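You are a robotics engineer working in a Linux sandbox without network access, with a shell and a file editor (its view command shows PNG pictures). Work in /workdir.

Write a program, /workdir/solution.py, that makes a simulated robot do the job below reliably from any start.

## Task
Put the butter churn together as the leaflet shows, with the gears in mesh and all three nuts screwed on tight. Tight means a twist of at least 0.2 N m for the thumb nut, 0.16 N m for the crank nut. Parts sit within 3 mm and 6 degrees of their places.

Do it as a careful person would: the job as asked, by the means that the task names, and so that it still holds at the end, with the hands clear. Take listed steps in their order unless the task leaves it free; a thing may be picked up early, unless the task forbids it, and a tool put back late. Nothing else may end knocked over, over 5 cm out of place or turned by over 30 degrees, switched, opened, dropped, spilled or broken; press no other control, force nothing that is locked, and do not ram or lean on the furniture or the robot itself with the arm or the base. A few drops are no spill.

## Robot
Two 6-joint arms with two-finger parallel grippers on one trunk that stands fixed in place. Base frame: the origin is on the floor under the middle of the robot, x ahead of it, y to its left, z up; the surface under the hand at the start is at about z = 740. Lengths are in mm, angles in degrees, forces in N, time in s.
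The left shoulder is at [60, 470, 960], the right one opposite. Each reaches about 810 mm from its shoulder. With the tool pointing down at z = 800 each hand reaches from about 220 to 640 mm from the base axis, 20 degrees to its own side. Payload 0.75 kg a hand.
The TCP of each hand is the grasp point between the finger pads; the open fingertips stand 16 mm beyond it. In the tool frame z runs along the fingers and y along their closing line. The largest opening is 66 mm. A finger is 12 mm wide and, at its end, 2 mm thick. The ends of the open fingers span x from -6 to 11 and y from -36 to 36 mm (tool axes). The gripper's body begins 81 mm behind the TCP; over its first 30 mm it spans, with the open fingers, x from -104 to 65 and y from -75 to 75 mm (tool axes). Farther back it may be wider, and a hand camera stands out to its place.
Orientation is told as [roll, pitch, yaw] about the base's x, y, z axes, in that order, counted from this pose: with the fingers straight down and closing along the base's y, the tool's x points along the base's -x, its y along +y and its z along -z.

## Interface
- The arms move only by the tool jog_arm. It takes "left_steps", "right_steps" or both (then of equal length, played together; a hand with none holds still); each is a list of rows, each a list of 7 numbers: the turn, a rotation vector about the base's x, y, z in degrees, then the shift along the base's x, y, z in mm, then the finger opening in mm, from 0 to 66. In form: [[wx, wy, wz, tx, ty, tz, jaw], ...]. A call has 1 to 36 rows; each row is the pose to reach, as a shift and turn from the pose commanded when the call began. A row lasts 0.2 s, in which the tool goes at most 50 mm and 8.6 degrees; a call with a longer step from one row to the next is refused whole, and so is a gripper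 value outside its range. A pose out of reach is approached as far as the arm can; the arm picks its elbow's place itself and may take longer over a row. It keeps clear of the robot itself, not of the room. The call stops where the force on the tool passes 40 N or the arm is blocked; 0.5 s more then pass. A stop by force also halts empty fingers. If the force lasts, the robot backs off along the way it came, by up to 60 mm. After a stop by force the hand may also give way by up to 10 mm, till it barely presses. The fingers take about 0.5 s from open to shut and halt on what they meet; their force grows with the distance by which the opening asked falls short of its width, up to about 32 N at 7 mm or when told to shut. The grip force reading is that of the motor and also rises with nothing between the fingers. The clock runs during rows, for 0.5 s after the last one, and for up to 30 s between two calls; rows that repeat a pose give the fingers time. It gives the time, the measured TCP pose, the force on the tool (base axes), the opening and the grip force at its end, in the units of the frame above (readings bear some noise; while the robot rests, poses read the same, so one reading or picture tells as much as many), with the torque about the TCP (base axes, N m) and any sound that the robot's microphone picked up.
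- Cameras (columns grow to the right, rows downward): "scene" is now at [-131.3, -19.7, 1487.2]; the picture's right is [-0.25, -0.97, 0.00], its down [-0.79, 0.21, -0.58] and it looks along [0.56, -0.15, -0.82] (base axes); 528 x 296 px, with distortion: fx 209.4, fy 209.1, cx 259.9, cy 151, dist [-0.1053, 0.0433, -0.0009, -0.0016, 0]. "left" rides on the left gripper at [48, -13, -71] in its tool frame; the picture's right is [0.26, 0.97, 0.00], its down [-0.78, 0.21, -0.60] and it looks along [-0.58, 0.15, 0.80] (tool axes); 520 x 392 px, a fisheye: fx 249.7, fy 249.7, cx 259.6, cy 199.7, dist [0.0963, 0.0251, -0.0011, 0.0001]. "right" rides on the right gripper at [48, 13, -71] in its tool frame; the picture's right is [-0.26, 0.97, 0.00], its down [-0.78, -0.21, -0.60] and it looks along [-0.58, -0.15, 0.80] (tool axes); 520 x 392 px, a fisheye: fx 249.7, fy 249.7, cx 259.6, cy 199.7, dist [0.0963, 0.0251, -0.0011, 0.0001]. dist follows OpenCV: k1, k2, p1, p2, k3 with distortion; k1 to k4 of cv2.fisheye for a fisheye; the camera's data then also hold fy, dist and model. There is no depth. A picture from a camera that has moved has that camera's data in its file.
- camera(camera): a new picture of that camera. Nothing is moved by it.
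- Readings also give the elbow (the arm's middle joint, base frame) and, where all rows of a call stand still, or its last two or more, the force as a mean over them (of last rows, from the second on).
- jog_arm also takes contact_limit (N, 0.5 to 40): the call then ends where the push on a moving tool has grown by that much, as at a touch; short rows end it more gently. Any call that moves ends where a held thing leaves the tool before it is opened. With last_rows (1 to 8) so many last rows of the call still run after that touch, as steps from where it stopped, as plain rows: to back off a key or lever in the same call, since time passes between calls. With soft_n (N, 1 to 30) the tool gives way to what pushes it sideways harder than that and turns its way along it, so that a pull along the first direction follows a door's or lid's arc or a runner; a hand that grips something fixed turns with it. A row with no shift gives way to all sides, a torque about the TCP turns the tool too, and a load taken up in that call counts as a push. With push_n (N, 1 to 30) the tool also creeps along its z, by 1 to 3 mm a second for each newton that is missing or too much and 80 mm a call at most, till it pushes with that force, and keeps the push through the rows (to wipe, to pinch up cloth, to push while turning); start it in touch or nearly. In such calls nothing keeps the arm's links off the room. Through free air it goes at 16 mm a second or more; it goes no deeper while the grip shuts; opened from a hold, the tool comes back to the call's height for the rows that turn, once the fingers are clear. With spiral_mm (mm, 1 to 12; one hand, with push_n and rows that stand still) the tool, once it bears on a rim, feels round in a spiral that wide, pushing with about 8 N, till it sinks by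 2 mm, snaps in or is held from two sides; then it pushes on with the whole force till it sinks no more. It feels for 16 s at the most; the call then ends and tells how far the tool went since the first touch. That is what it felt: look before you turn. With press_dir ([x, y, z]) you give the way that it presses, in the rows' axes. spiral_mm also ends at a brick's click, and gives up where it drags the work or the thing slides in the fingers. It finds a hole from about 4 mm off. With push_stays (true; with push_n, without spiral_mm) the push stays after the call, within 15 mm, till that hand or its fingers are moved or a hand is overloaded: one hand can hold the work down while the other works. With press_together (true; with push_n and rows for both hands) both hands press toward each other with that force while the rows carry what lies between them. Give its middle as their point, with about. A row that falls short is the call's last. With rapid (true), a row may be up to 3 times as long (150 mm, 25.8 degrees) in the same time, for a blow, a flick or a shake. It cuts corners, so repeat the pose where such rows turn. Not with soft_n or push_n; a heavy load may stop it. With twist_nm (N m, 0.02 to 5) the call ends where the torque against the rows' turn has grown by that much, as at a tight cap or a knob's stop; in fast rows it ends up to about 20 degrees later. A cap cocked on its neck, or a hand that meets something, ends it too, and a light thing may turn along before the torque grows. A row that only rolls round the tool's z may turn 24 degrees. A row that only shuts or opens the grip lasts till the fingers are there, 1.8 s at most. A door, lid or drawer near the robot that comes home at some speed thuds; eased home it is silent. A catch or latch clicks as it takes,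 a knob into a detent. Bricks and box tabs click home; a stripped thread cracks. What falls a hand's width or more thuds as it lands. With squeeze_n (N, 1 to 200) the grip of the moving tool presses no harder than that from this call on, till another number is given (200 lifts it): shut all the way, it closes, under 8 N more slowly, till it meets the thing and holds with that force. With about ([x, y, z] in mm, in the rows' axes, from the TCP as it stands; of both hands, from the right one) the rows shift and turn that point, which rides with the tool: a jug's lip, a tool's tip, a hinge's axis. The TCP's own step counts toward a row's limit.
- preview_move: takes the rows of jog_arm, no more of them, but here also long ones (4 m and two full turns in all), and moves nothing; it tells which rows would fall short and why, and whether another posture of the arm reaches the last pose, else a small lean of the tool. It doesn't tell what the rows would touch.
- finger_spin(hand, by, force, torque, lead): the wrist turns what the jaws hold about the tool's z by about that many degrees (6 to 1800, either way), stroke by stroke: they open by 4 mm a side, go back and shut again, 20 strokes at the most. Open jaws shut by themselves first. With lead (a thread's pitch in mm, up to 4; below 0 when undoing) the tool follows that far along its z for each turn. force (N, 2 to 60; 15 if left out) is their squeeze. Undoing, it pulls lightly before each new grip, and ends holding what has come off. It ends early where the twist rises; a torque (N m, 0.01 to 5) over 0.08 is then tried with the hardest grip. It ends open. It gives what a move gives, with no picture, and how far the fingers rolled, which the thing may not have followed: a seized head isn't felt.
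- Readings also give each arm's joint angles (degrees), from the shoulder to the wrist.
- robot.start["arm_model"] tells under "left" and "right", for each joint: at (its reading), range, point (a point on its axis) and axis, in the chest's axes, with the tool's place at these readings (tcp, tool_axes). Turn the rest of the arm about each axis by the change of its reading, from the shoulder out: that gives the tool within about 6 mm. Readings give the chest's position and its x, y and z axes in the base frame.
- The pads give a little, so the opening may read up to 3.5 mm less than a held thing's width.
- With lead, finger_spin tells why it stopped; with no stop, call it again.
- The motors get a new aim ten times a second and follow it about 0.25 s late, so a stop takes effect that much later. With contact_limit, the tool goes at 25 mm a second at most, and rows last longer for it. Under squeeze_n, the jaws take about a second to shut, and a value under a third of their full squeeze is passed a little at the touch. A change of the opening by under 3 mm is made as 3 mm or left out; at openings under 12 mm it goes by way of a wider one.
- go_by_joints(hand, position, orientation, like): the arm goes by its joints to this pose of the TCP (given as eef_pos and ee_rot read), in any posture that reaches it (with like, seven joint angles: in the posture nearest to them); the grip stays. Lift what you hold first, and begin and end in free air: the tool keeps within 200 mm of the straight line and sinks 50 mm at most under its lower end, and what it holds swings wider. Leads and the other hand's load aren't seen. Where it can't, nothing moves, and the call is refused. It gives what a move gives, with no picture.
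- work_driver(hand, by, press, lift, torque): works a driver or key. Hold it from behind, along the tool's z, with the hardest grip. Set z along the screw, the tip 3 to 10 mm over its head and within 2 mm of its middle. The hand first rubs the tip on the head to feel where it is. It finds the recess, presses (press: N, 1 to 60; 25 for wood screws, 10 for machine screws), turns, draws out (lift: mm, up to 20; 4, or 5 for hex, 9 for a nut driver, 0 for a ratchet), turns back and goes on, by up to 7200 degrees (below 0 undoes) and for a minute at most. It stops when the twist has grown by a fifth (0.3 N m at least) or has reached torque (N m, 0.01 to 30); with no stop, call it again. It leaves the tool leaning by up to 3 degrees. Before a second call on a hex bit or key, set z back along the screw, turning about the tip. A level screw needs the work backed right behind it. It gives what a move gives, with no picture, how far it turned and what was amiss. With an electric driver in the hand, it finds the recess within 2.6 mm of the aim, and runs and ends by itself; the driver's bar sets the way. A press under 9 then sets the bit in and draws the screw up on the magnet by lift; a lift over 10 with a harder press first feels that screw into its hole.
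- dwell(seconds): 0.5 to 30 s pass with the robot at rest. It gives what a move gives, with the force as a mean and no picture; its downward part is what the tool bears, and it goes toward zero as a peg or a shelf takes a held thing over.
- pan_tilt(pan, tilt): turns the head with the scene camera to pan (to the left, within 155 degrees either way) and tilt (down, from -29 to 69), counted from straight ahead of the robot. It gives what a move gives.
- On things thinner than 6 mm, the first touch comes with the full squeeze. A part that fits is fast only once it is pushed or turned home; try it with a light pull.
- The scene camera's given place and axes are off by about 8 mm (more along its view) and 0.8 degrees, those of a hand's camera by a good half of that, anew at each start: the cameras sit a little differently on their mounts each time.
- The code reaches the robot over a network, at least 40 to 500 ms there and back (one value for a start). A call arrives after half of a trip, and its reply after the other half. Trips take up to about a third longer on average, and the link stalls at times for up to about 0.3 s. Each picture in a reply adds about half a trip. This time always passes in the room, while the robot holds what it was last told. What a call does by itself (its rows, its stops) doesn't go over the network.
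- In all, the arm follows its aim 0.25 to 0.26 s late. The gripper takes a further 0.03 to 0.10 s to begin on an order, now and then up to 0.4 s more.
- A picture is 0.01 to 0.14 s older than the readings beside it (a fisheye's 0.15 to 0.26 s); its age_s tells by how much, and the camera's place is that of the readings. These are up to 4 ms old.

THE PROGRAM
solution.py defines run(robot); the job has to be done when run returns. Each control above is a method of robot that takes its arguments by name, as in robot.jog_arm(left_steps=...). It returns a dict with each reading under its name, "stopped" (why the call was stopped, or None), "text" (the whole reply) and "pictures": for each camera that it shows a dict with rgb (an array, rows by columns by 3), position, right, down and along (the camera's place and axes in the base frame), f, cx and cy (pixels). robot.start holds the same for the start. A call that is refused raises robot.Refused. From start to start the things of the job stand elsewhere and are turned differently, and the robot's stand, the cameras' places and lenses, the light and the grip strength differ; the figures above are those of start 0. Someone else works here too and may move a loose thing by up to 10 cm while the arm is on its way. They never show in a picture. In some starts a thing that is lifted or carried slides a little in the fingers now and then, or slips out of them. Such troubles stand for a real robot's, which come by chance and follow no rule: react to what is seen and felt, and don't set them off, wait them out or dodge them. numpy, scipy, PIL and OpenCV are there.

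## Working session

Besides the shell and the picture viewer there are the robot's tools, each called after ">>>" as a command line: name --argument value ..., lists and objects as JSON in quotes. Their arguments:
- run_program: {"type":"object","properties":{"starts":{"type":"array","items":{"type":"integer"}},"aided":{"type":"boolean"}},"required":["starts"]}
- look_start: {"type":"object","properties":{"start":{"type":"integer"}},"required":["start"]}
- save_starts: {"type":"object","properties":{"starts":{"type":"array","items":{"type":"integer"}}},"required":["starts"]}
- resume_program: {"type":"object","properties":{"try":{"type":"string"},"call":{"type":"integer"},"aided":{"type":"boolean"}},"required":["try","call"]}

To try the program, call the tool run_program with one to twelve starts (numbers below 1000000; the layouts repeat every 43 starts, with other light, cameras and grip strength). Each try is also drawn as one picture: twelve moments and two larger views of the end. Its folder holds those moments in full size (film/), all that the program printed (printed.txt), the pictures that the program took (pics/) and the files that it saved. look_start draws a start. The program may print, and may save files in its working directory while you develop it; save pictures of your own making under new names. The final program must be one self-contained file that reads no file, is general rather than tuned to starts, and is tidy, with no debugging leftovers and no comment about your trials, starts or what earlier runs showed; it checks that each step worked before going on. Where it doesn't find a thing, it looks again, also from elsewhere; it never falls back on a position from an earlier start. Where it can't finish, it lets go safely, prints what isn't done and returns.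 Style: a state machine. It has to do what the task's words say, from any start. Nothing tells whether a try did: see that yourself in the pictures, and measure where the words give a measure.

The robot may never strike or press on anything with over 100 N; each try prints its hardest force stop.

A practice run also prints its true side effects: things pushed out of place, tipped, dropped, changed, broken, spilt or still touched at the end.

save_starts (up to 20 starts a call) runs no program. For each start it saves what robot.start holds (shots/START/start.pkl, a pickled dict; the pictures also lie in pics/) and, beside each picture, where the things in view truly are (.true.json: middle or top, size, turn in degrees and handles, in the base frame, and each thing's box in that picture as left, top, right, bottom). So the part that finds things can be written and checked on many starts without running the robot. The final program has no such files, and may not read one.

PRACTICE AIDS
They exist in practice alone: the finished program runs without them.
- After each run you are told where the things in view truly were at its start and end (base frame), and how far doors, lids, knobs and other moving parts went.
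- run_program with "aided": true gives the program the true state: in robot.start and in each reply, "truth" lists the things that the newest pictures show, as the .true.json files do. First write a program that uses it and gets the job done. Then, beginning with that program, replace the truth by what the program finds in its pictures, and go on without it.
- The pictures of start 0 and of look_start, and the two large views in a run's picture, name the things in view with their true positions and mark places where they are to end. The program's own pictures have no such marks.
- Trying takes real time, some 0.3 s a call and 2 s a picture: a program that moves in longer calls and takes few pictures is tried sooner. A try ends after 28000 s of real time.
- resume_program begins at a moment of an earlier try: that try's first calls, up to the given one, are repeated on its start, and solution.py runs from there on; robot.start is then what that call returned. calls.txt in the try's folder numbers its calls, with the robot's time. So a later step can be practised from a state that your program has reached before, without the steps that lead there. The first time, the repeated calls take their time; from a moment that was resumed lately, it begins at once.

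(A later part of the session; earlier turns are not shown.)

```bash
cd /workdir; ls; ls src dev runs | head -80; wc -l src/* dev/*.py
```

```text
dev
pics
runs
shots
solution.py
src
start0
tools
dev:
ba.py
ba1.pkl
ba2.pkl
ba3.pkl
base0.py
bench.py
bench0.pkl
bench_prep.py
coarse.pkl
e1.py
e2.py
e3.py
e4.py
fing.pkl
fing.py
hooks.py
kin_dev.py
lib.py
main1.py
mk.py
p1_geo.py
p1_old.py
plot.py
shapes_dev.py
show.py
t_cal.py
t_dbg.py
t_jar.py
t_mount.py
t_play.py
x1.py
x2.py
x2b.py
x3.py
x4.py
x5.py
x6.py
x7.py

runs:
002_start1
003_start0
004_start0
005_start0
005_start6
006_start0
006_start6
007_start0
008_start0
009_start0
010_start0
011_start0
012_start0
013_start0
014_start0
015_start0
016_start0
017_start0
018_start0
019_start0
020_start0
021_start0
022_start0

src:
p1_geo.py
p2_parts.py
p3_sight.py
p4_arm.py
   239 src/p1_geo.py
   126 src/p2_parts.py
   222 src/p3_sight.py
   306 src/p4_arm.py
   146 dev/ba.py
    55 dev/base0.py
    27 dev/bench.py
    10 dev/bench_prep.py
    18 dev/e1.py
    41 dev/e2.py
    41 dev/e3.py
    35 dev/e4.py
    69 dev/fing.py
    54 dev/hooks.py
    20 dev/kin_dev.py
    21 dev/lib.py
    14 dev/main1.py
    15 dev/mk.py
   295 dev/p1_geo.py
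   295 dev/p1_old.py
    17 dev/plot.py
    53 dev/shapes_dev.py
    31 dev/show.py
    21 dev/t_cal.py
    16 dev/t_dbg.py
    21 dev/t_jar.py
    11 dev/t_mount.py
    22 dev/t_play.py
   100 dev/x1.py
    97 dev/x2.py
    23 dev/x2b.py
    24 dev/x3.py
    28 dev/x4.py
    48 dev/x5.py
    48 dev/x6.py
   105 dev/x7.py
  2714 total
```

```bash
cd /workdir; cat src/p1_geo.py src/p2_parts.py
```

```text
import itertools

import cv2
import numpy as np
from scipy.spatial.transform import Rotation

UP = np.array([0.0, 0.0, 1.0])


# ---------------------------------------------------------------- poses

def turn(vector):
    """Rotation matrix of a rotation vector in degrees."""
    return cv2.Rodrigues(np.radians(np.asarray(vector, float)))[0]


def turn_of(matrix):
    return Rotation.from_matrix(matrix).as_rotvec(degrees=True)


def pose(place=(0, 0, 0), axes=None):
    T = np.eye(4)
    T[:3, 3] = place
    if axes is not None:
        T[:3, :3] = axes
    return T


def upright(x, y, z, yaw=0.0):
    return pose((x, y, z), turn((0, 0, yaw)))


def nudge(step):
    """Small pose from three shifts and three turns."""
    return pose(step[:3], turn(step[3:]))


def step_of(T):
    return np.r_[T[:3, 3], turn_of(T[:3, :3])]


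def inv(T):
    return pose(-T[:3, :3].T @ T[:3, 3], T[:3, :3].T)


def apply(T, points):
    return np.asarray(points, float) @ T[:3, :3].T + T[:3, 3]


def carry_over(T):
    """Matrix that restates a small step, given in the axes of T, in the outer axes."""
    R = T[:3, :3]
    return np.block([[R, np.radians(np.cross(T[:3, 3], R.T).T)], [np.zeros((3, 3)), R]])


def spread(*deviations, about=(0, 0, 0)):
    """Covariance of a step, from its deviations in shift and in turn about a point."""
    lever = carry_over(pose(about))
    return lever @ np.diag(np.square(np.array(deviations, float))) @ lever.T


def shifted(T, shift):
    return pose(T[:3, 3] + np.asarray(shift, float), T[:3, :3])


def unit(v):
    return v / np.linalg.norm(v, axis=-1, keepdims=True)


def norm(v):
    return float(np.linalg.norm(v))


def wrap(angle, period=360.0):
    return (angle + period / 2) % period - period / 2


def yaw_of(T):
    return float(np.degrees(np.arctan2(T[1, 0] - T[0, 1], T[0, 0] + T[1, 1])))


def tilt_of(T):
    return float(np.degrees(np.arccos(np.clip(T[2, 2], -1, 1))))


def bearing(v):
    return float(np.degrees(np.arctan2(v[1], v[0])))


# ---------------------------------------------------------------- shapes

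class Solid:
    """Convex body between a lower and an upper outline, perhaps with a hole."""

    def __init__(self, low, high, circle=None, hole=None, tag='', smooth=False):
        self.low, self.high, self.circle = np.asarray(low, float), np.asarray(high, float), circle
        self.hole, self.tag, self.smooth = hole, tag, smooth or circle is not None
        along = np.roll(self.low, -1, 0) - self.low
        sides = unit(np.cross(along, self.high - self.low))
        self.normals = np.vstack([sides, UP, -UP])
        self.offsets = np.r_[(sides * self.low).sum(1), self.high[0, 2], -self.low[0, 2]]

    def holds(self, points):
        if self.circle is None:
            inside = (points @ self.normals.T < self.offsets).all(1)
        else:
            x, y, r0, r1 = self.circle
            part = (points[:, 2] - self.low[0, 2]) / (self.high[0, 2] - self.low[0, 2])
            inside = (part > 0) & (part < 1) & (np.hypot(points[:, 0] - x, points[:, 1] - y) < r0 + (r1 - r0) * part)
        return inside if self.hole is None else inside & ~self.hole.holds(points)

    def span(self, points, rays, margin):
        """The stretch of each ray that lies in the body, shrunk by the margin."""
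        rate = rays @ self.normals.T
        rate[np.abs(rate) < 1e-9] = 1e-9
        t = (self.offsets - margin - points @ self.normals.T) / rate
        return np.maximum(np.where(rate < 0, t, -1e9).max(1), 0), np.where(rate > 0, t, 1e9).min(1)

    def hides(self, points, rays, lengths, margin):
        a, b = self.span(points, rays, margin)
        b = np.minimum(b, lengths)
        depth = b - a
        if self.hole is not None:
            c, d = self.hole.span(points, rays, -margin - 0.1)
            depth = depth - np.maximum(np.minimum(b, d) - np.maximum(a, c), 0)
        return depth > 0.01

    def rim(self, upper, spacing):
        """Points along one outline, with their directions."""
        ring = self.high if upper else self.low
        if self.circle is not None:
            x, y, r = self.circle[0], self.circle[1], self.circle[3 if upper else 2]
            a = np.linspace(0, 2 * np.pi, max(16, int(2 * np.pi * r / spacing + 0.37)), endpoint=False)
            return (np.c_[x + r * np.cos(a), y + r * np.sin(a), np.full(len(a), ring[0, 2])],
                    np.c_[-np.sin(a), np.cos(a), 0 * a])
        parts = [segment(p, q, spacing) for p, q in zip(ring, np.roll(ring, -1, 0))]
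        return np.vstack([p for p, _ in parts]), np.vstack([d for _, d in parts])

    def flanks(self, eye, spacing):
        """Points on the upright edges, or on the contour of a round body."""
        if self.circle is not None:
            x, y, r0, r1 = self.circle
            z0, z1 = self.low[0, 2], self.high[0, 2]
            d = np.hypot(eye[0] - x, eye[1] - y)
            c = (r0 + (r1 - r0) * (eye[2] - z0) / (z1 - z0)) / max(d, 1e-6)
            pairs = []
            for sign in (1, -1) if abs(c) < 1 else ():
                a = np.arctan2(eye[1] - y, eye[0] - x) + sign * np.arccos(c)
                pairs.append([np.array([x + r * np.cos(a), y + r * np.sin(a), z]) for r, z in ((r0, z0), (r1, z1))])
        else:
            facing = self.normals[:-2] @ eye > self.offsets[:-2]
            keep = facing != np.roll(facing, 1) if self.smooth else facing | np.roll(facing, 1)
            pairs = list(zip(self.low[keep], self.high[keep]))
        parts = [segment(p, q, spacing) for p, q in pairs]
        empty = [np.zeros((0, 3))]
        return np.vstack([p for p, _ in parts] + empty), np.vstack([d for _, d in parts] + empty)


def segment(p, q, spacing):
    count = max(1, int(norm(q - p) / spacing + 0.37))
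    t = (np.arange(count)[:, None] + 0.5) / count
    return p + t * (q - p), np.tile(unit(q - p), (count, 1))


def cylinder(r, z0, z1, at=(0, 0), top=None, **more):
    top = r if top is None else top
    a = np.linspace(0, 2 * np.pi, 24 if r < 20 else 64, endpoint=False)
    low, high = (np.c_[at[0] + k * np.cos(a), at[1] + k * np.sin(a), np.full(len(a), z)] for k, z in ((r, z0), (top, z1)))
    return Solid(low, high, circle=(at[0], at[1], r, top), **more)


def prism(outline, z0, z1, top=None, **more):
    top = outline if top is None else top
    return Solid(np.c_[outline, np.full(len(outline), z0)], np.c_[top, np.full(len(outline), z1)], **more)


def square(side):
    return side / 2 * np.array([[1.0, 1], [-1, 1], [-1, -1], [1, -1]])


def bar(p, q, width):
    p, q = np.asarray(p, float), np.asarray(q, float)
    side = unit(np.array([p[1] - q[1], q[0] - p[0]])) * width / 2
    return np.array([p - side, q - side, q + side, p + side])


def rounded(length, width, radius):
    a = np.linspace(0, np.pi / 2, 7)
    return np.vstack([(square(2)[k] * (length / 2 - radius, width / 2 - radius))
                      + radius * np.c_[np.cos(a + k * np.pi / 2), np.sin(a + k * np.pi / 2)] for k in range(4)])


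def tooth(angle, root, tip, root_width, tip_width):
    outline = np.array([[root, -root_width / 2], [tip, -tip_width / 2], [tip, tip_width / 2], [root, root_width / 2]])
    return outline @ turn((0, 0, angle))[:2, :2].T


class Shape:
    """A part: a union of solids, and the edges that a picture shows of it."""

    def __init__(self, solids, spacing=1.5, clear=False, faint=(), lines=()):
        self.solids, self.spacing, self.clear, self.faint = solids, spacing, clear, faint
        points, directions, tags = [], [], []
        for solid in solids:
            for body, name in ((solid, solid.tag), (solid.hole, solid.tag + ' hole')):
                for upper in (True, False) if body is not None else ():
                    p, d = body.rim(upper, spacing * (2 if np.ptp(body.low[:, 0]) > 80 else 1))
                    out = np.cross(d, UP)
                    filled = sum(self.holds(p + 0.12 * a * out + 0.12 * b * UP).astype(int) for a in (1, -1) for b in (1, -1))
                    crease = filled % 2 == 1
                    points.append(p[crease])
                    directions.append(d[crease])
                    tags += [name + (' top' if upper else ' foot')] * int(crease.sum())
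        for radius, height in lines:
            p, d = cylinder(radius, 0, height).rim(True, 2 * spacing)
            points.append(p)
            directions.append(d)
            tags += ['line'] * len(p)
        self.points, self.directions, self.tags = np.vstack(points), np.vstack(directions), np.array(tags)

    def holds(self, points):
        return np.any([solid.holds(points) for solid in self.solids], 0)

    def hides(self, points, eye, margin=0.15):
        hidden = np.zeros(len(points), bool)
        if not self.clear:
            lengths = np.linalg.norm(eye - points, axis=1)
            rays = (eye - points) / lengths[:, None]
            for solid in self.solids:
                hidden |= solid.hides(points, rays, lengths, margin)
        return hidden

    def edges(self, eye):
        flanks = [solid.flanks(eye, self.spacing) for solid in self.solids]
        tags = [solid.tag + ' side' for solid, (p, _) in zip(self.solids, flanks) for _ in p]
        tags = np.r_[self.tags, np.array(tags, str)]
        keep = ~np.isin(tags, self.faint)
        return (np.vstack([self.points] + [p for p, _ in flanks])[keep],
                np.vstack([self.directions] + [d for _, d in flanks])[keep], tags[keep])
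# ---------------------------------------------------------------- the churn's parts
# Each part has its origin under its bore. The frame's front faces its -x.

TABLE = 740.0
TRAY_FLOOR = 6.0
PLATE = 10.2
POST = np.array([22.1, 64.3])
POST_TOP, STUD_TOP = 133.0, 148.5
BRIDGE = 7.7
PIN = np.array([-42.7, 0.0])
PIN_TOP = 43.9


def frame_shape():
    solids = [prism(rounded(139.7, 176, 20.3) + (0.66, 0), 0, PLATE, smooth=True, tag='plate'),
              cylinder(55, PLATE, 15.6, hole=cylinder(51.1, PLATE, 15.6), tag='ring')]
    for side in (1, -1):
        solids += [cylinder(6.2, PLATE, POST_TOP, POST * (1, side), tag='post'),
                   cylinder(3.9, POST_TOP, STUD_TOP, POST * (1, side), tag='stud')]
    return Shape(solids, 2.0, faint=('ring foot', 'ring hole foot', 'post foot'))


def jar_shape():
    return Shape([cylinder(50, 0.5, 100, tag='wall')], 2.5, clear=True, lines=[(50.3, height) for height in (30, 50, 70)])


def paddle_shape():
    solids = [cylinder(4.85, 0, 119.7, tag='shaft'), prism(square(7), 119.7, 141, tag='square'),
              cylinder(7.75, 16.8, 75, tag='wood')]
    for low, high in ((18.4, 41.9), (48.8, 70.3)):
        solids += [prism(bar(-end, end, 3.5), low, high, tag='blade') for end in 33.75 * np.eye(2)]
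    return Shape(solids)


def lid_shape():
    return Shape([cylinder(51.2, 7.4, 10.6, tag='disc'),
                  cylinder(11.7, 10.6, 27, hole=cylinder(5.3, 10.6, 27), tag='hub')])


def bridge_shape():
    solids = [cylinder(13.1, 0, BRIDGE, hole=cylinder(7.5, 0, BRIDGE), tag='hub'),
              cylinder(10.8, 0, BRIDGE, PIN, tag='boss'), prism(bar((-8, 0), PIN, 17.7), 0, BRIDGE, tag='arm'),
              cylinder(4.0, BRIDGE, 37.2, PIN, tag='pin'), cylinder(3.3, 37.2, PIN_TOP, PIN, tag='thread')]
    for eye in (POST, POST * (1, -1)):
        solids += [cylinder(11.9, 0, BRIDGE, eye, hole=cylinder(5.5, 0, BRIDGE, eye), tag='eye'),
                   prism(bar(8 * unit(eye), eye - 6 * unit(eye), 15.3), 0, BRIDGE, tag='arm')]
    return Shape(solids)


def thumb_nut_shape():
    return Shape([cylinder(14.2, 5.4, 14.9, hole=cylinder(4.05, 5.4, 14.9), tag='knurl')], 1.0)


def small_gear_shape():
    solids = [cylinder(9.64, 0, 16.8, hole=prism(square(7.2), 0, 16.8), tag='hub')]
    return Shape(solids + [prism(tooth(30 * k, 9.3, 13.85, 2.9, 0.6), 0, 8.9, tag='tooth') for k in range(12)], 1.0)


def large_gear_shape():
    solids = [cylinder(27.95, 0, 8.5, tag='disc'), cylinder(12, 8.5, 20.7, tag='hub'),
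              prism(square(14.1), 20.7, 26.4, hole=prism(square(8.8), 20.7, 26.4), tag='square'),
              prism(square(14.1), 26.4, 27.4, top=square(11), hole=prism(square(8.8), 26.4, 27.4), tag='bevel')]
    return Shape(solids + [prism(tooth(6 + 12 * k, 27.75, 31.9, 3.0, 0.6), 0, 8.5, tag='tooth') for k in range(30)])


def crank_shape():
    knob, weight = (46.1, 0), (-35.1, 0)
    return Shape([cylinder(15, 0, 5.5, hole=prism(square(14.9), 0, 5.5), tag='eye'),
                  prism(bar((9, 0), knob, 12.4), 0, 5.5, tag='arm'), prism(bar((-9, 0), weight, 12.4), 0, 5.5, tag='arm'),
                  cylinder(8.7, 5.5, 31.6, knob, top=9.2, tag='knob'), cylinder(13.8, 0, 11.6, weight, tag='weight'),
                  cylinder(13.8, 11.6, 13.6, weight, top=12.4, tag='cap')])


def crank_nut_shape():
    return Shape([cylinder(13.1, 5, 14.3, tag='knurl'), cylinder(13.1, 14.3, 16.5, top=9, tag='dome')], 1.0)


def finger_shape(opening):
    """Both fingers in the tool's axes."""
    solids = []
    for side in (1, -1):
        def section(x0, x1, inner, outer):
            y0, y1 = sorted((side * (opening / 2 + inner), side * (opening / 2 + outer)))
            return np.array([[x1, y1], [x0, y1], [x0, y0], [x1, y0]])
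        middle = section(-21.1, 19.1, 5.42, 25.75)
        solids += [prism(middle, -38, 16.2, top=section(-1.44, 8.48, 0.05, 1.76), smooth=True, tag='wedge'),
                   prism(section(-27.35, 26, 7.2, 34), -55, -38, top=middle, smooth=True, tag='root'),
                   prism(section(-36, 0, 6, 34), -81, -55, top=section(-27.35, 0, 7.2, 34), smooth=True, tag='root')]
    return Shape(solids, 1.0, faint=('wedge foot', 'root foot', 'root top', 'root side'))


def green(r, g, b):
    return ((g - np.maximum(r, b)) / (g + 10) - 0.04) / 0.1


def red(r, g, b):
    return ((r - np.maximum(g, b)) / (r + 10) - 0.25) / 0.2


def brass(r, g, b):
    return ((np.minimum(r, g) - b) / (g + 10) - 0.2) / 0.2


def wood(r, g, b):
    return ((r - b) / (r + 10) - 0.15) / 0.15


def black(r, g, b):
    return (110 - np.maximum(np.maximum(r, g), b)) / 40


class Part:
    """A part and what is known of its place."""

    def __init__(self, name, shape, colour=None, period=None):
        self.name, self.shape, self.colour, self.period = name, shape, colour, period
        self.pose = None


def churn_parts():
    parts = [Part('frame', frame_shape(), green, 360), Part('jar', jar_shape()), Part('paddle', paddle_shape(), wood, 90),
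             Part('lid', lid_shape()), Part('bridge', bridge_shape(), green, 360),
             Part('first thumb nut', thumb_nut_shape(), brass), Part('second thumb nut', thumb_nut_shape(), brass),
             Part('small gear', small_gear_shape(), brass, 90), Part('large gear', large_gear_shape(), red, 180),
             Part('crank', crank_shape(), None, 360), Part('crank nut', crank_nut_shape(), black)]
    return {part.name: part for part in parts}
```

```bash
cd /workdir; cat src/p3_sight.py
```

```text
# ---------------------------------------------------------------- pictures

class Picture:
    """One camera picture with its lens."""

    def __init__(self, data):
        self.rgb = np.ascontiguousarray(data['rgb'])
        self.image = cv2.GaussianBlur(self.rgb.astype(np.float32), (0, 0), 0.6)
        self.focal = np.array([data['f'], data.get('fy', data['f'])], float)
        self.centre = np.array([data['cx'], data['cy']], float)
        self.dist = np.asarray(data['dist'], float)
        self.fisheye = data['model'] == 'fisheye'
        axes = np.array([data['right'], data['down'], data['along']], float).T
        self.told = pose(data['position'], Rotation.from_matrix(axes).as_matrix())
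        self.size = np.array(self.rgb.shape[1::-1])
        self.free = np.ones(self.rgb.shape[:2], np.uint8)
        self.maps = {}

    def project(self, points):
        """Pixels of points given in the camera's axes."""
        x, y, z = np.moveaxis(np.asarray(points, float), -1, 0)
        k = self.dist
        if self.fisheye:
            r = np.hypot(x, y) + 1e-12
            t = np.minimum(np.arctan2(r, z), 1.6)
            t2 = t * t
            scale = t * (1 + t2 * (k[0] + t2 * (k[1] + t2 * (k[2] + t2 * k[3])))) / r
            flat = np.stack([x * scale, y * scale], -1)
        else:
            x, y = x / np.maximum(z, 1e-3), y / np.maximum(z, 1e-3)
            r2 = x * x + y * y
            scale = 1 + r2 * (k[0] + r2 * (k[1] + r2 * k[4]))
            flat = np.stack([x * scale + 2 * k[2] * x * y + k[3] * (r2 + 2 * x * x),
                             y * scale + k[2] * (r2 + 2 * y * y) + 2 * k[3] * x * y], -1)
        return flat * self.focal + self.centre

    def rays(self, pixels):
        flat = ((np.asarray(pixels, float) - self.centre) / self.focal).reshape(-1, 1, 2)
        undo = cv2.fisheye.undistortPoints if self.fisheye else cv2.undistortPoints
        flat = undo(flat, np.eye(3), self.dist).reshape(-1, 2)
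        return unit(np.c_[flat, np.ones(len(flat))])

    def shows(self, pixels, border=3):
        inside = ((pixels > border) & (pixels < self.size - 1 - border)).all(-1)
        spots = np.clip(np.round(pixels).astype(int), 0, self.size - 1)
        return inside & (self.free[spots[..., 1], spots[..., 0]] > 0)

    def sample(self, pixels, image=None):
        grid = pixels.astype(np.float32).reshape(len(pixels), -1, 2)
        values = cv2.remap(self.image if image is None else image, grid[..., 0], grid[..., 1],
                           cv2.INTER_LINEAR, borderMode=cv2.BORDER_REPLICATE)
        return values.reshape(pixels.shape[:-1] + values.shape[2:])

    def normals(self, points, directions):
        pixels = self.project(points)
        along = self.project(points + 0.05 * directions) - pixels
        along /= np.linalg.norm(along, axis=-1, keepdims=True) + 1e-12
        return pixels, np.stack([-along[..., 1], along[..., 0]], -1)

    def edge_table(self, pixels, normals, reach, lines):
        """For each half pixel across each point: the offset and strength of the likeliest edge near there."""
        offsets = np.arange(-reach - 1.0, reach + 1.01, 0.5, dtype=np.float32)
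        along = np.c_[normals[:, 1], -normals[:, 0]]
        line = pixels[:, None] + offsets[None, :, None] * normals[:, None]
        before, middle, after = (self.sample(line + k * along[:, None]) for k in (-0.8, 0, 0.8))
        profile = (before + middle + after) / 3
        slope = np.linalg.norm(profile[:, 2:] - profile[:, :-2], axis=-1)
        if lines.any():
            grey = profile[lines].mean(-1)
            slope[lines] = 3 * (cv2.GaussianBlur(grey, (15, 1), 4) - cv2.GaussianBlur(grey, (5, 1), 1))[:, 1:-1]
        askew = np.linalg.norm(after - before, axis=-1)[:, 2:-2] / 1.6
        left, top, right = slope[:, :-2], slope[:, 1:-1], slope[:, 2:]
        offsets = offsets[2:-2]
        strength = ((top >= left) & (top > right) & (top > 2.5)) * top ** 3 / (top ** 2 + 2 * askew ** 2 + 1e-6)
        exact = offsets + 0.25 * np.clip((left - right) / np.minimum(left - 2 * top + right, -1e-6), -1, 1)
        nearness = 1 / (1 + (offsets[:, None] - offsets) ** 2)
        best = ((strength / (strength + 8))[:, None, :] * nearness).argmax(2)
        return np.take_along_axis(exact, best, 1), np.take_along_axis(strength, best, 1)

    def grain(self, blur):
        """Map of the edges' directions, as the cosine and sine of twice their normal's angle."""
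        if blur not in self.maps:
            smooth = cv2.GaussianBlur(self.image, (0, 0), 0.7)
            gx, gy = cv2.Sobel(smooth, -1, 1, 0) / 8, cv2.Sobel(smooth, -1, 0, 1) / 8
            xx, xy, yy = (gx * gx).sum(2), (gx * gy).sum(2), (gy * gy).sum(2)
            field = np.dstack([xx - yy, 2 * xy]) * (self.free / (xx + yy + 16))[..., None]
            self.maps[blur] = cv2.GaussianBlur(field, (0, 0), blur)
        return self.maps[blur]

    def tint(self, colour, blur):
        """Map from 0 to 1 of how well each pixel has the colour."""
        if (colour, blur) not in self.maps:
            match = np.clip(colour(*np.moveaxis(self.image, -1, 0)), 0, 1)
            self.maps[colour, blur] = cv2.GaussianBlur(match, (0, 0), blur)
        return self.maps[colour, blur]

    def mask(self, shape, T):
        """Marks what a near shape covers."""
        covered = np.zeros_like(self.free)
        for solid in shape.solids:
            corners = np.vstack([solid.low, solid.high])
            points = np.vstack([a + np.linspace(0, 1, 7)[:, None] * (corners - a)[:, None] for a in corners])
            pixels = np.clip(self.project(apply(T, points.reshape(-1, 3))), -2000, 2000)
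            cv2.fillConvexPoly(covered, cv2.convexHull(np.round(pixels).astype(np.int32)), 1)
        self.free = 1 - cv2.dilate(covered, np.ones((5, 5), np.uint8))
        self.maps = {}


# ---------------------------------------------------------------- fitting shapes to pictures
# Poses are in the camera's axes here; a doubt is the covariance of a step in the shape's own axes.

PROBE = 0.01
PROBES = [nudge(step) for step in PROBE * np.eye(6)]


def outline(picture, shape, T, screens=(), whole=False):
    """The shape's edge points that should show, with their directions and tags."""
    eye = inv(T)[:3, 3]
    points, directions, tags = shape.edges(eye)
    keep = np.ones(len(points), bool) if whole else picture.shows(picture.project(apply(T, points)))
    keep[keep] = ~shape.hides(points[keep], eye)
    for other, U in screens:
        keep[keep] = ~other.hides(apply(inv(U) @ T, points[keep]), inv(U)[:3, 3])
    return points[keep], directions[keep], tags[keep]


def contour_sides(shape, T, points, directions):
    """For each edge point: 1 or -1 where the shape fills only that side of it, else 0."""
    eye = inv(T)[:3, 3]
    across = unit(np.cross(points - eye, directions))
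    filled = [shape.hides(eye + 4 * (points + side * across - eye), eye, 0) for side in (0.7, -0.7)]
    return filled[0].astype(int) - filled[1]


def hunt(picture, shape, colour, T, doubt, screens=(), tries=150, edges=1.0):
    """The pose within the doubt at which the shape's edges and colour match best."""
    random = np.random.default_rng(0)
    values, axes = np.linalg.eigh(doubt)
    scale = axes * np.sqrt(values)
    middle, width, merit = np.zeros(6), np.eye(6), 0.0
    for round_ in range(12):
        if round_ % 4 == 0:
            now = T @ nudge(scale @ middle)
            points, directions, _ = outline(picture, shape, now, screens, whole=True)
            if len(points) < 8:
                return T, 0.0
            pick = random.permutation(len(points))[:160]
            points, directions = points[pick], directions[pick]
            sides = contour_sides(shape, now, points, directions) if colour else None
        draws = middle + random.standard_normal((tries, 6)) @ width.T
        draws[0] = middle
        steps = draws @ scale.T
        turns = T[:3, :3] @ Rotation.from_rotvec(steps[:, 3:], degrees=True).as_matrix()
        placed = points @ turns.transpose(0, 2, 1) + apply(T, steps[:, :3])[:, None]
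        pixels, normals = picture.normals(placed, directions @ turns.transpose(0, 2, 1))
        scatter = np.sqrt(np.mean(((pixels - pixels[0]) * normals).sum(-1) ** 2))
        blur = min((1, 2, 4, 8), key=lambda b: abs(np.log(b * 3 / (scatter + 0.1))))
        field = picture.sample(pixels, picture.grain(blur))
        nx, ny = normals[..., 0], normals[..., 1]
        match = edges * (field[..., 0] * (nx * nx - ny * ny) + field[..., 1] * 2 * nx * ny) * np.sqrt(blur)
        if colour:
            tint, gap = picture.tint(colour, blur), (1 + blur) * normals
            ahead, behind = picture.sample(pixels + gap, tint), picture.sample(pixels - gap, tint)
            match = match + 1.5 * sides * (ahead - behind) + 0.15 * (sides == 0) * (ahead + behind)
        merits = (match * picture.shows(pixels)).mean(1) - 0.003 * (draws ** 2).sum(1)
        elite = draws[np.argsort(-merits)[:max(10, tries // 12)]]
        width = np.linalg.cholesky(0.45 * width @ width.T + 0.55 * np.cov(elite.T))
        middle, merit = elite.mean(0), float(merits.max())
    return T @ nudge(scale @ middle), merit


class Fit:
    """A shape drawn onto a picture's edges, from a start that is near the truth."""

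    def __init__(self, picture, shape, start, expected, doubt, screens=(), contour=False):
        self.picture, self.expected, self.belief = picture, expected, np.linalg.inv(doubt)
        self.pose, self.support, self.count, self.merit, self.weights = start, 0.0, 0, 0.0, np.zeros((6, 6))
        self.random = np.random.default_rng(0)
        for limit, stages in ((300, ((12, 3.0), (8, 1.5))), (900, ((4, 0), (4, 0)))):
            self.points, self.directions, self.tags = outline(picture, shape, self.pose, screens)
            if contour and len(self.points):
                self.keep(contour_sides(shape, self.pose, self.points, self.directions) != 0)
            if len(self.points) < 12:
                return
            self.keep(self.random.permutation(len(self.points))[:limit])
            for reach, scatter in stages:
                self.draw(reach, scatter)
        self.count = len(self.points)
        self.matched = (self.strength > 5) & (np.abs(self.offsets) < 0.9)
        self.support = float(self.matched.mean())

    def keep(self, chosen):
        self.points, self.directions, self.tags = self.points[chosen], self.directions[chosen], self.tags[chosen]

    def draw(self, reach, scatter):
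        """Lets many poses, scattered by so many pixels, sink onto the edges, and takes the best."""
        T, count = self.pose, len(self.points)
        self.pixels, normals = self.picture.normals(apply(T, self.points), self.directions @ T[:3, :3].T)
        moved = self.picture.project(np.array([apply(T @ step, self.points) for step in PROBES]))
        slopes = ((moved - self.pixels) * normals).sum(-1) / PROBE
        squares = (slopes[:, None] * slopes).reshape(36, count).T
        places, strengths = self.picture.edge_table(self.pixels, normals, reach, self.tags == 'line')
        astray, share = step_of(inv(T) @ self.expected), min(1, 80 / count)
        soft = np.linalg.cholesky(np.linalg.inv(6 * slopes @ slopes.T / count + self.belief * scatter ** 2 + 1e-9 * np.eye(6)))
        steps = np.zeros((1, 6))
        for width in (scatter, scatter / 2) if scatter else (0,):
            if width:
                steps = np.vstack([steps, np.resize(steps, (60, 6)) + width * self.random.standard_normal((60, 6)) @ soft.T])
            for kernel in np.geomspace(max(width * 0.7, 1), 0.8, 9):
                shifts = steps @ slopes
                cells = np.arange(count), np.clip(np.round(2 * (shifts + reach)).astype(int), 0, places.shape[1] - 1)
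                offsets, strength = places[cells] - shifts, strengths[cells]
                clear = share * strength / (strength + 8)
                merits = (clear * np.exp(-offsets ** 2)).sum(1) - 0.15 * ((astray - steps) @ self.belief * (astray - steps)).sum(1)
                weight = 4 * clear / (1 + (offsets / kernel) ** 2) ** 2
                weights = (weight @ squares).reshape(-1, 6, 6)
                pull = (weight * offsets) @ slopes.T + (astray - steps) @ self.belief
                steps = steps + 1.5 * np.linalg.solve(weights + self.belief, pull[..., None])[..., 0]
            order = np.argsort(-merits)
            steps = steps[order[:5]]
        self.pose, self.merit, self.weights = T @ nudge(steps[0]), float(merits[order[0]]), weights[order[0]]
        self.offsets, self.strength = offsets[order[0]], strength[order[0]]
```

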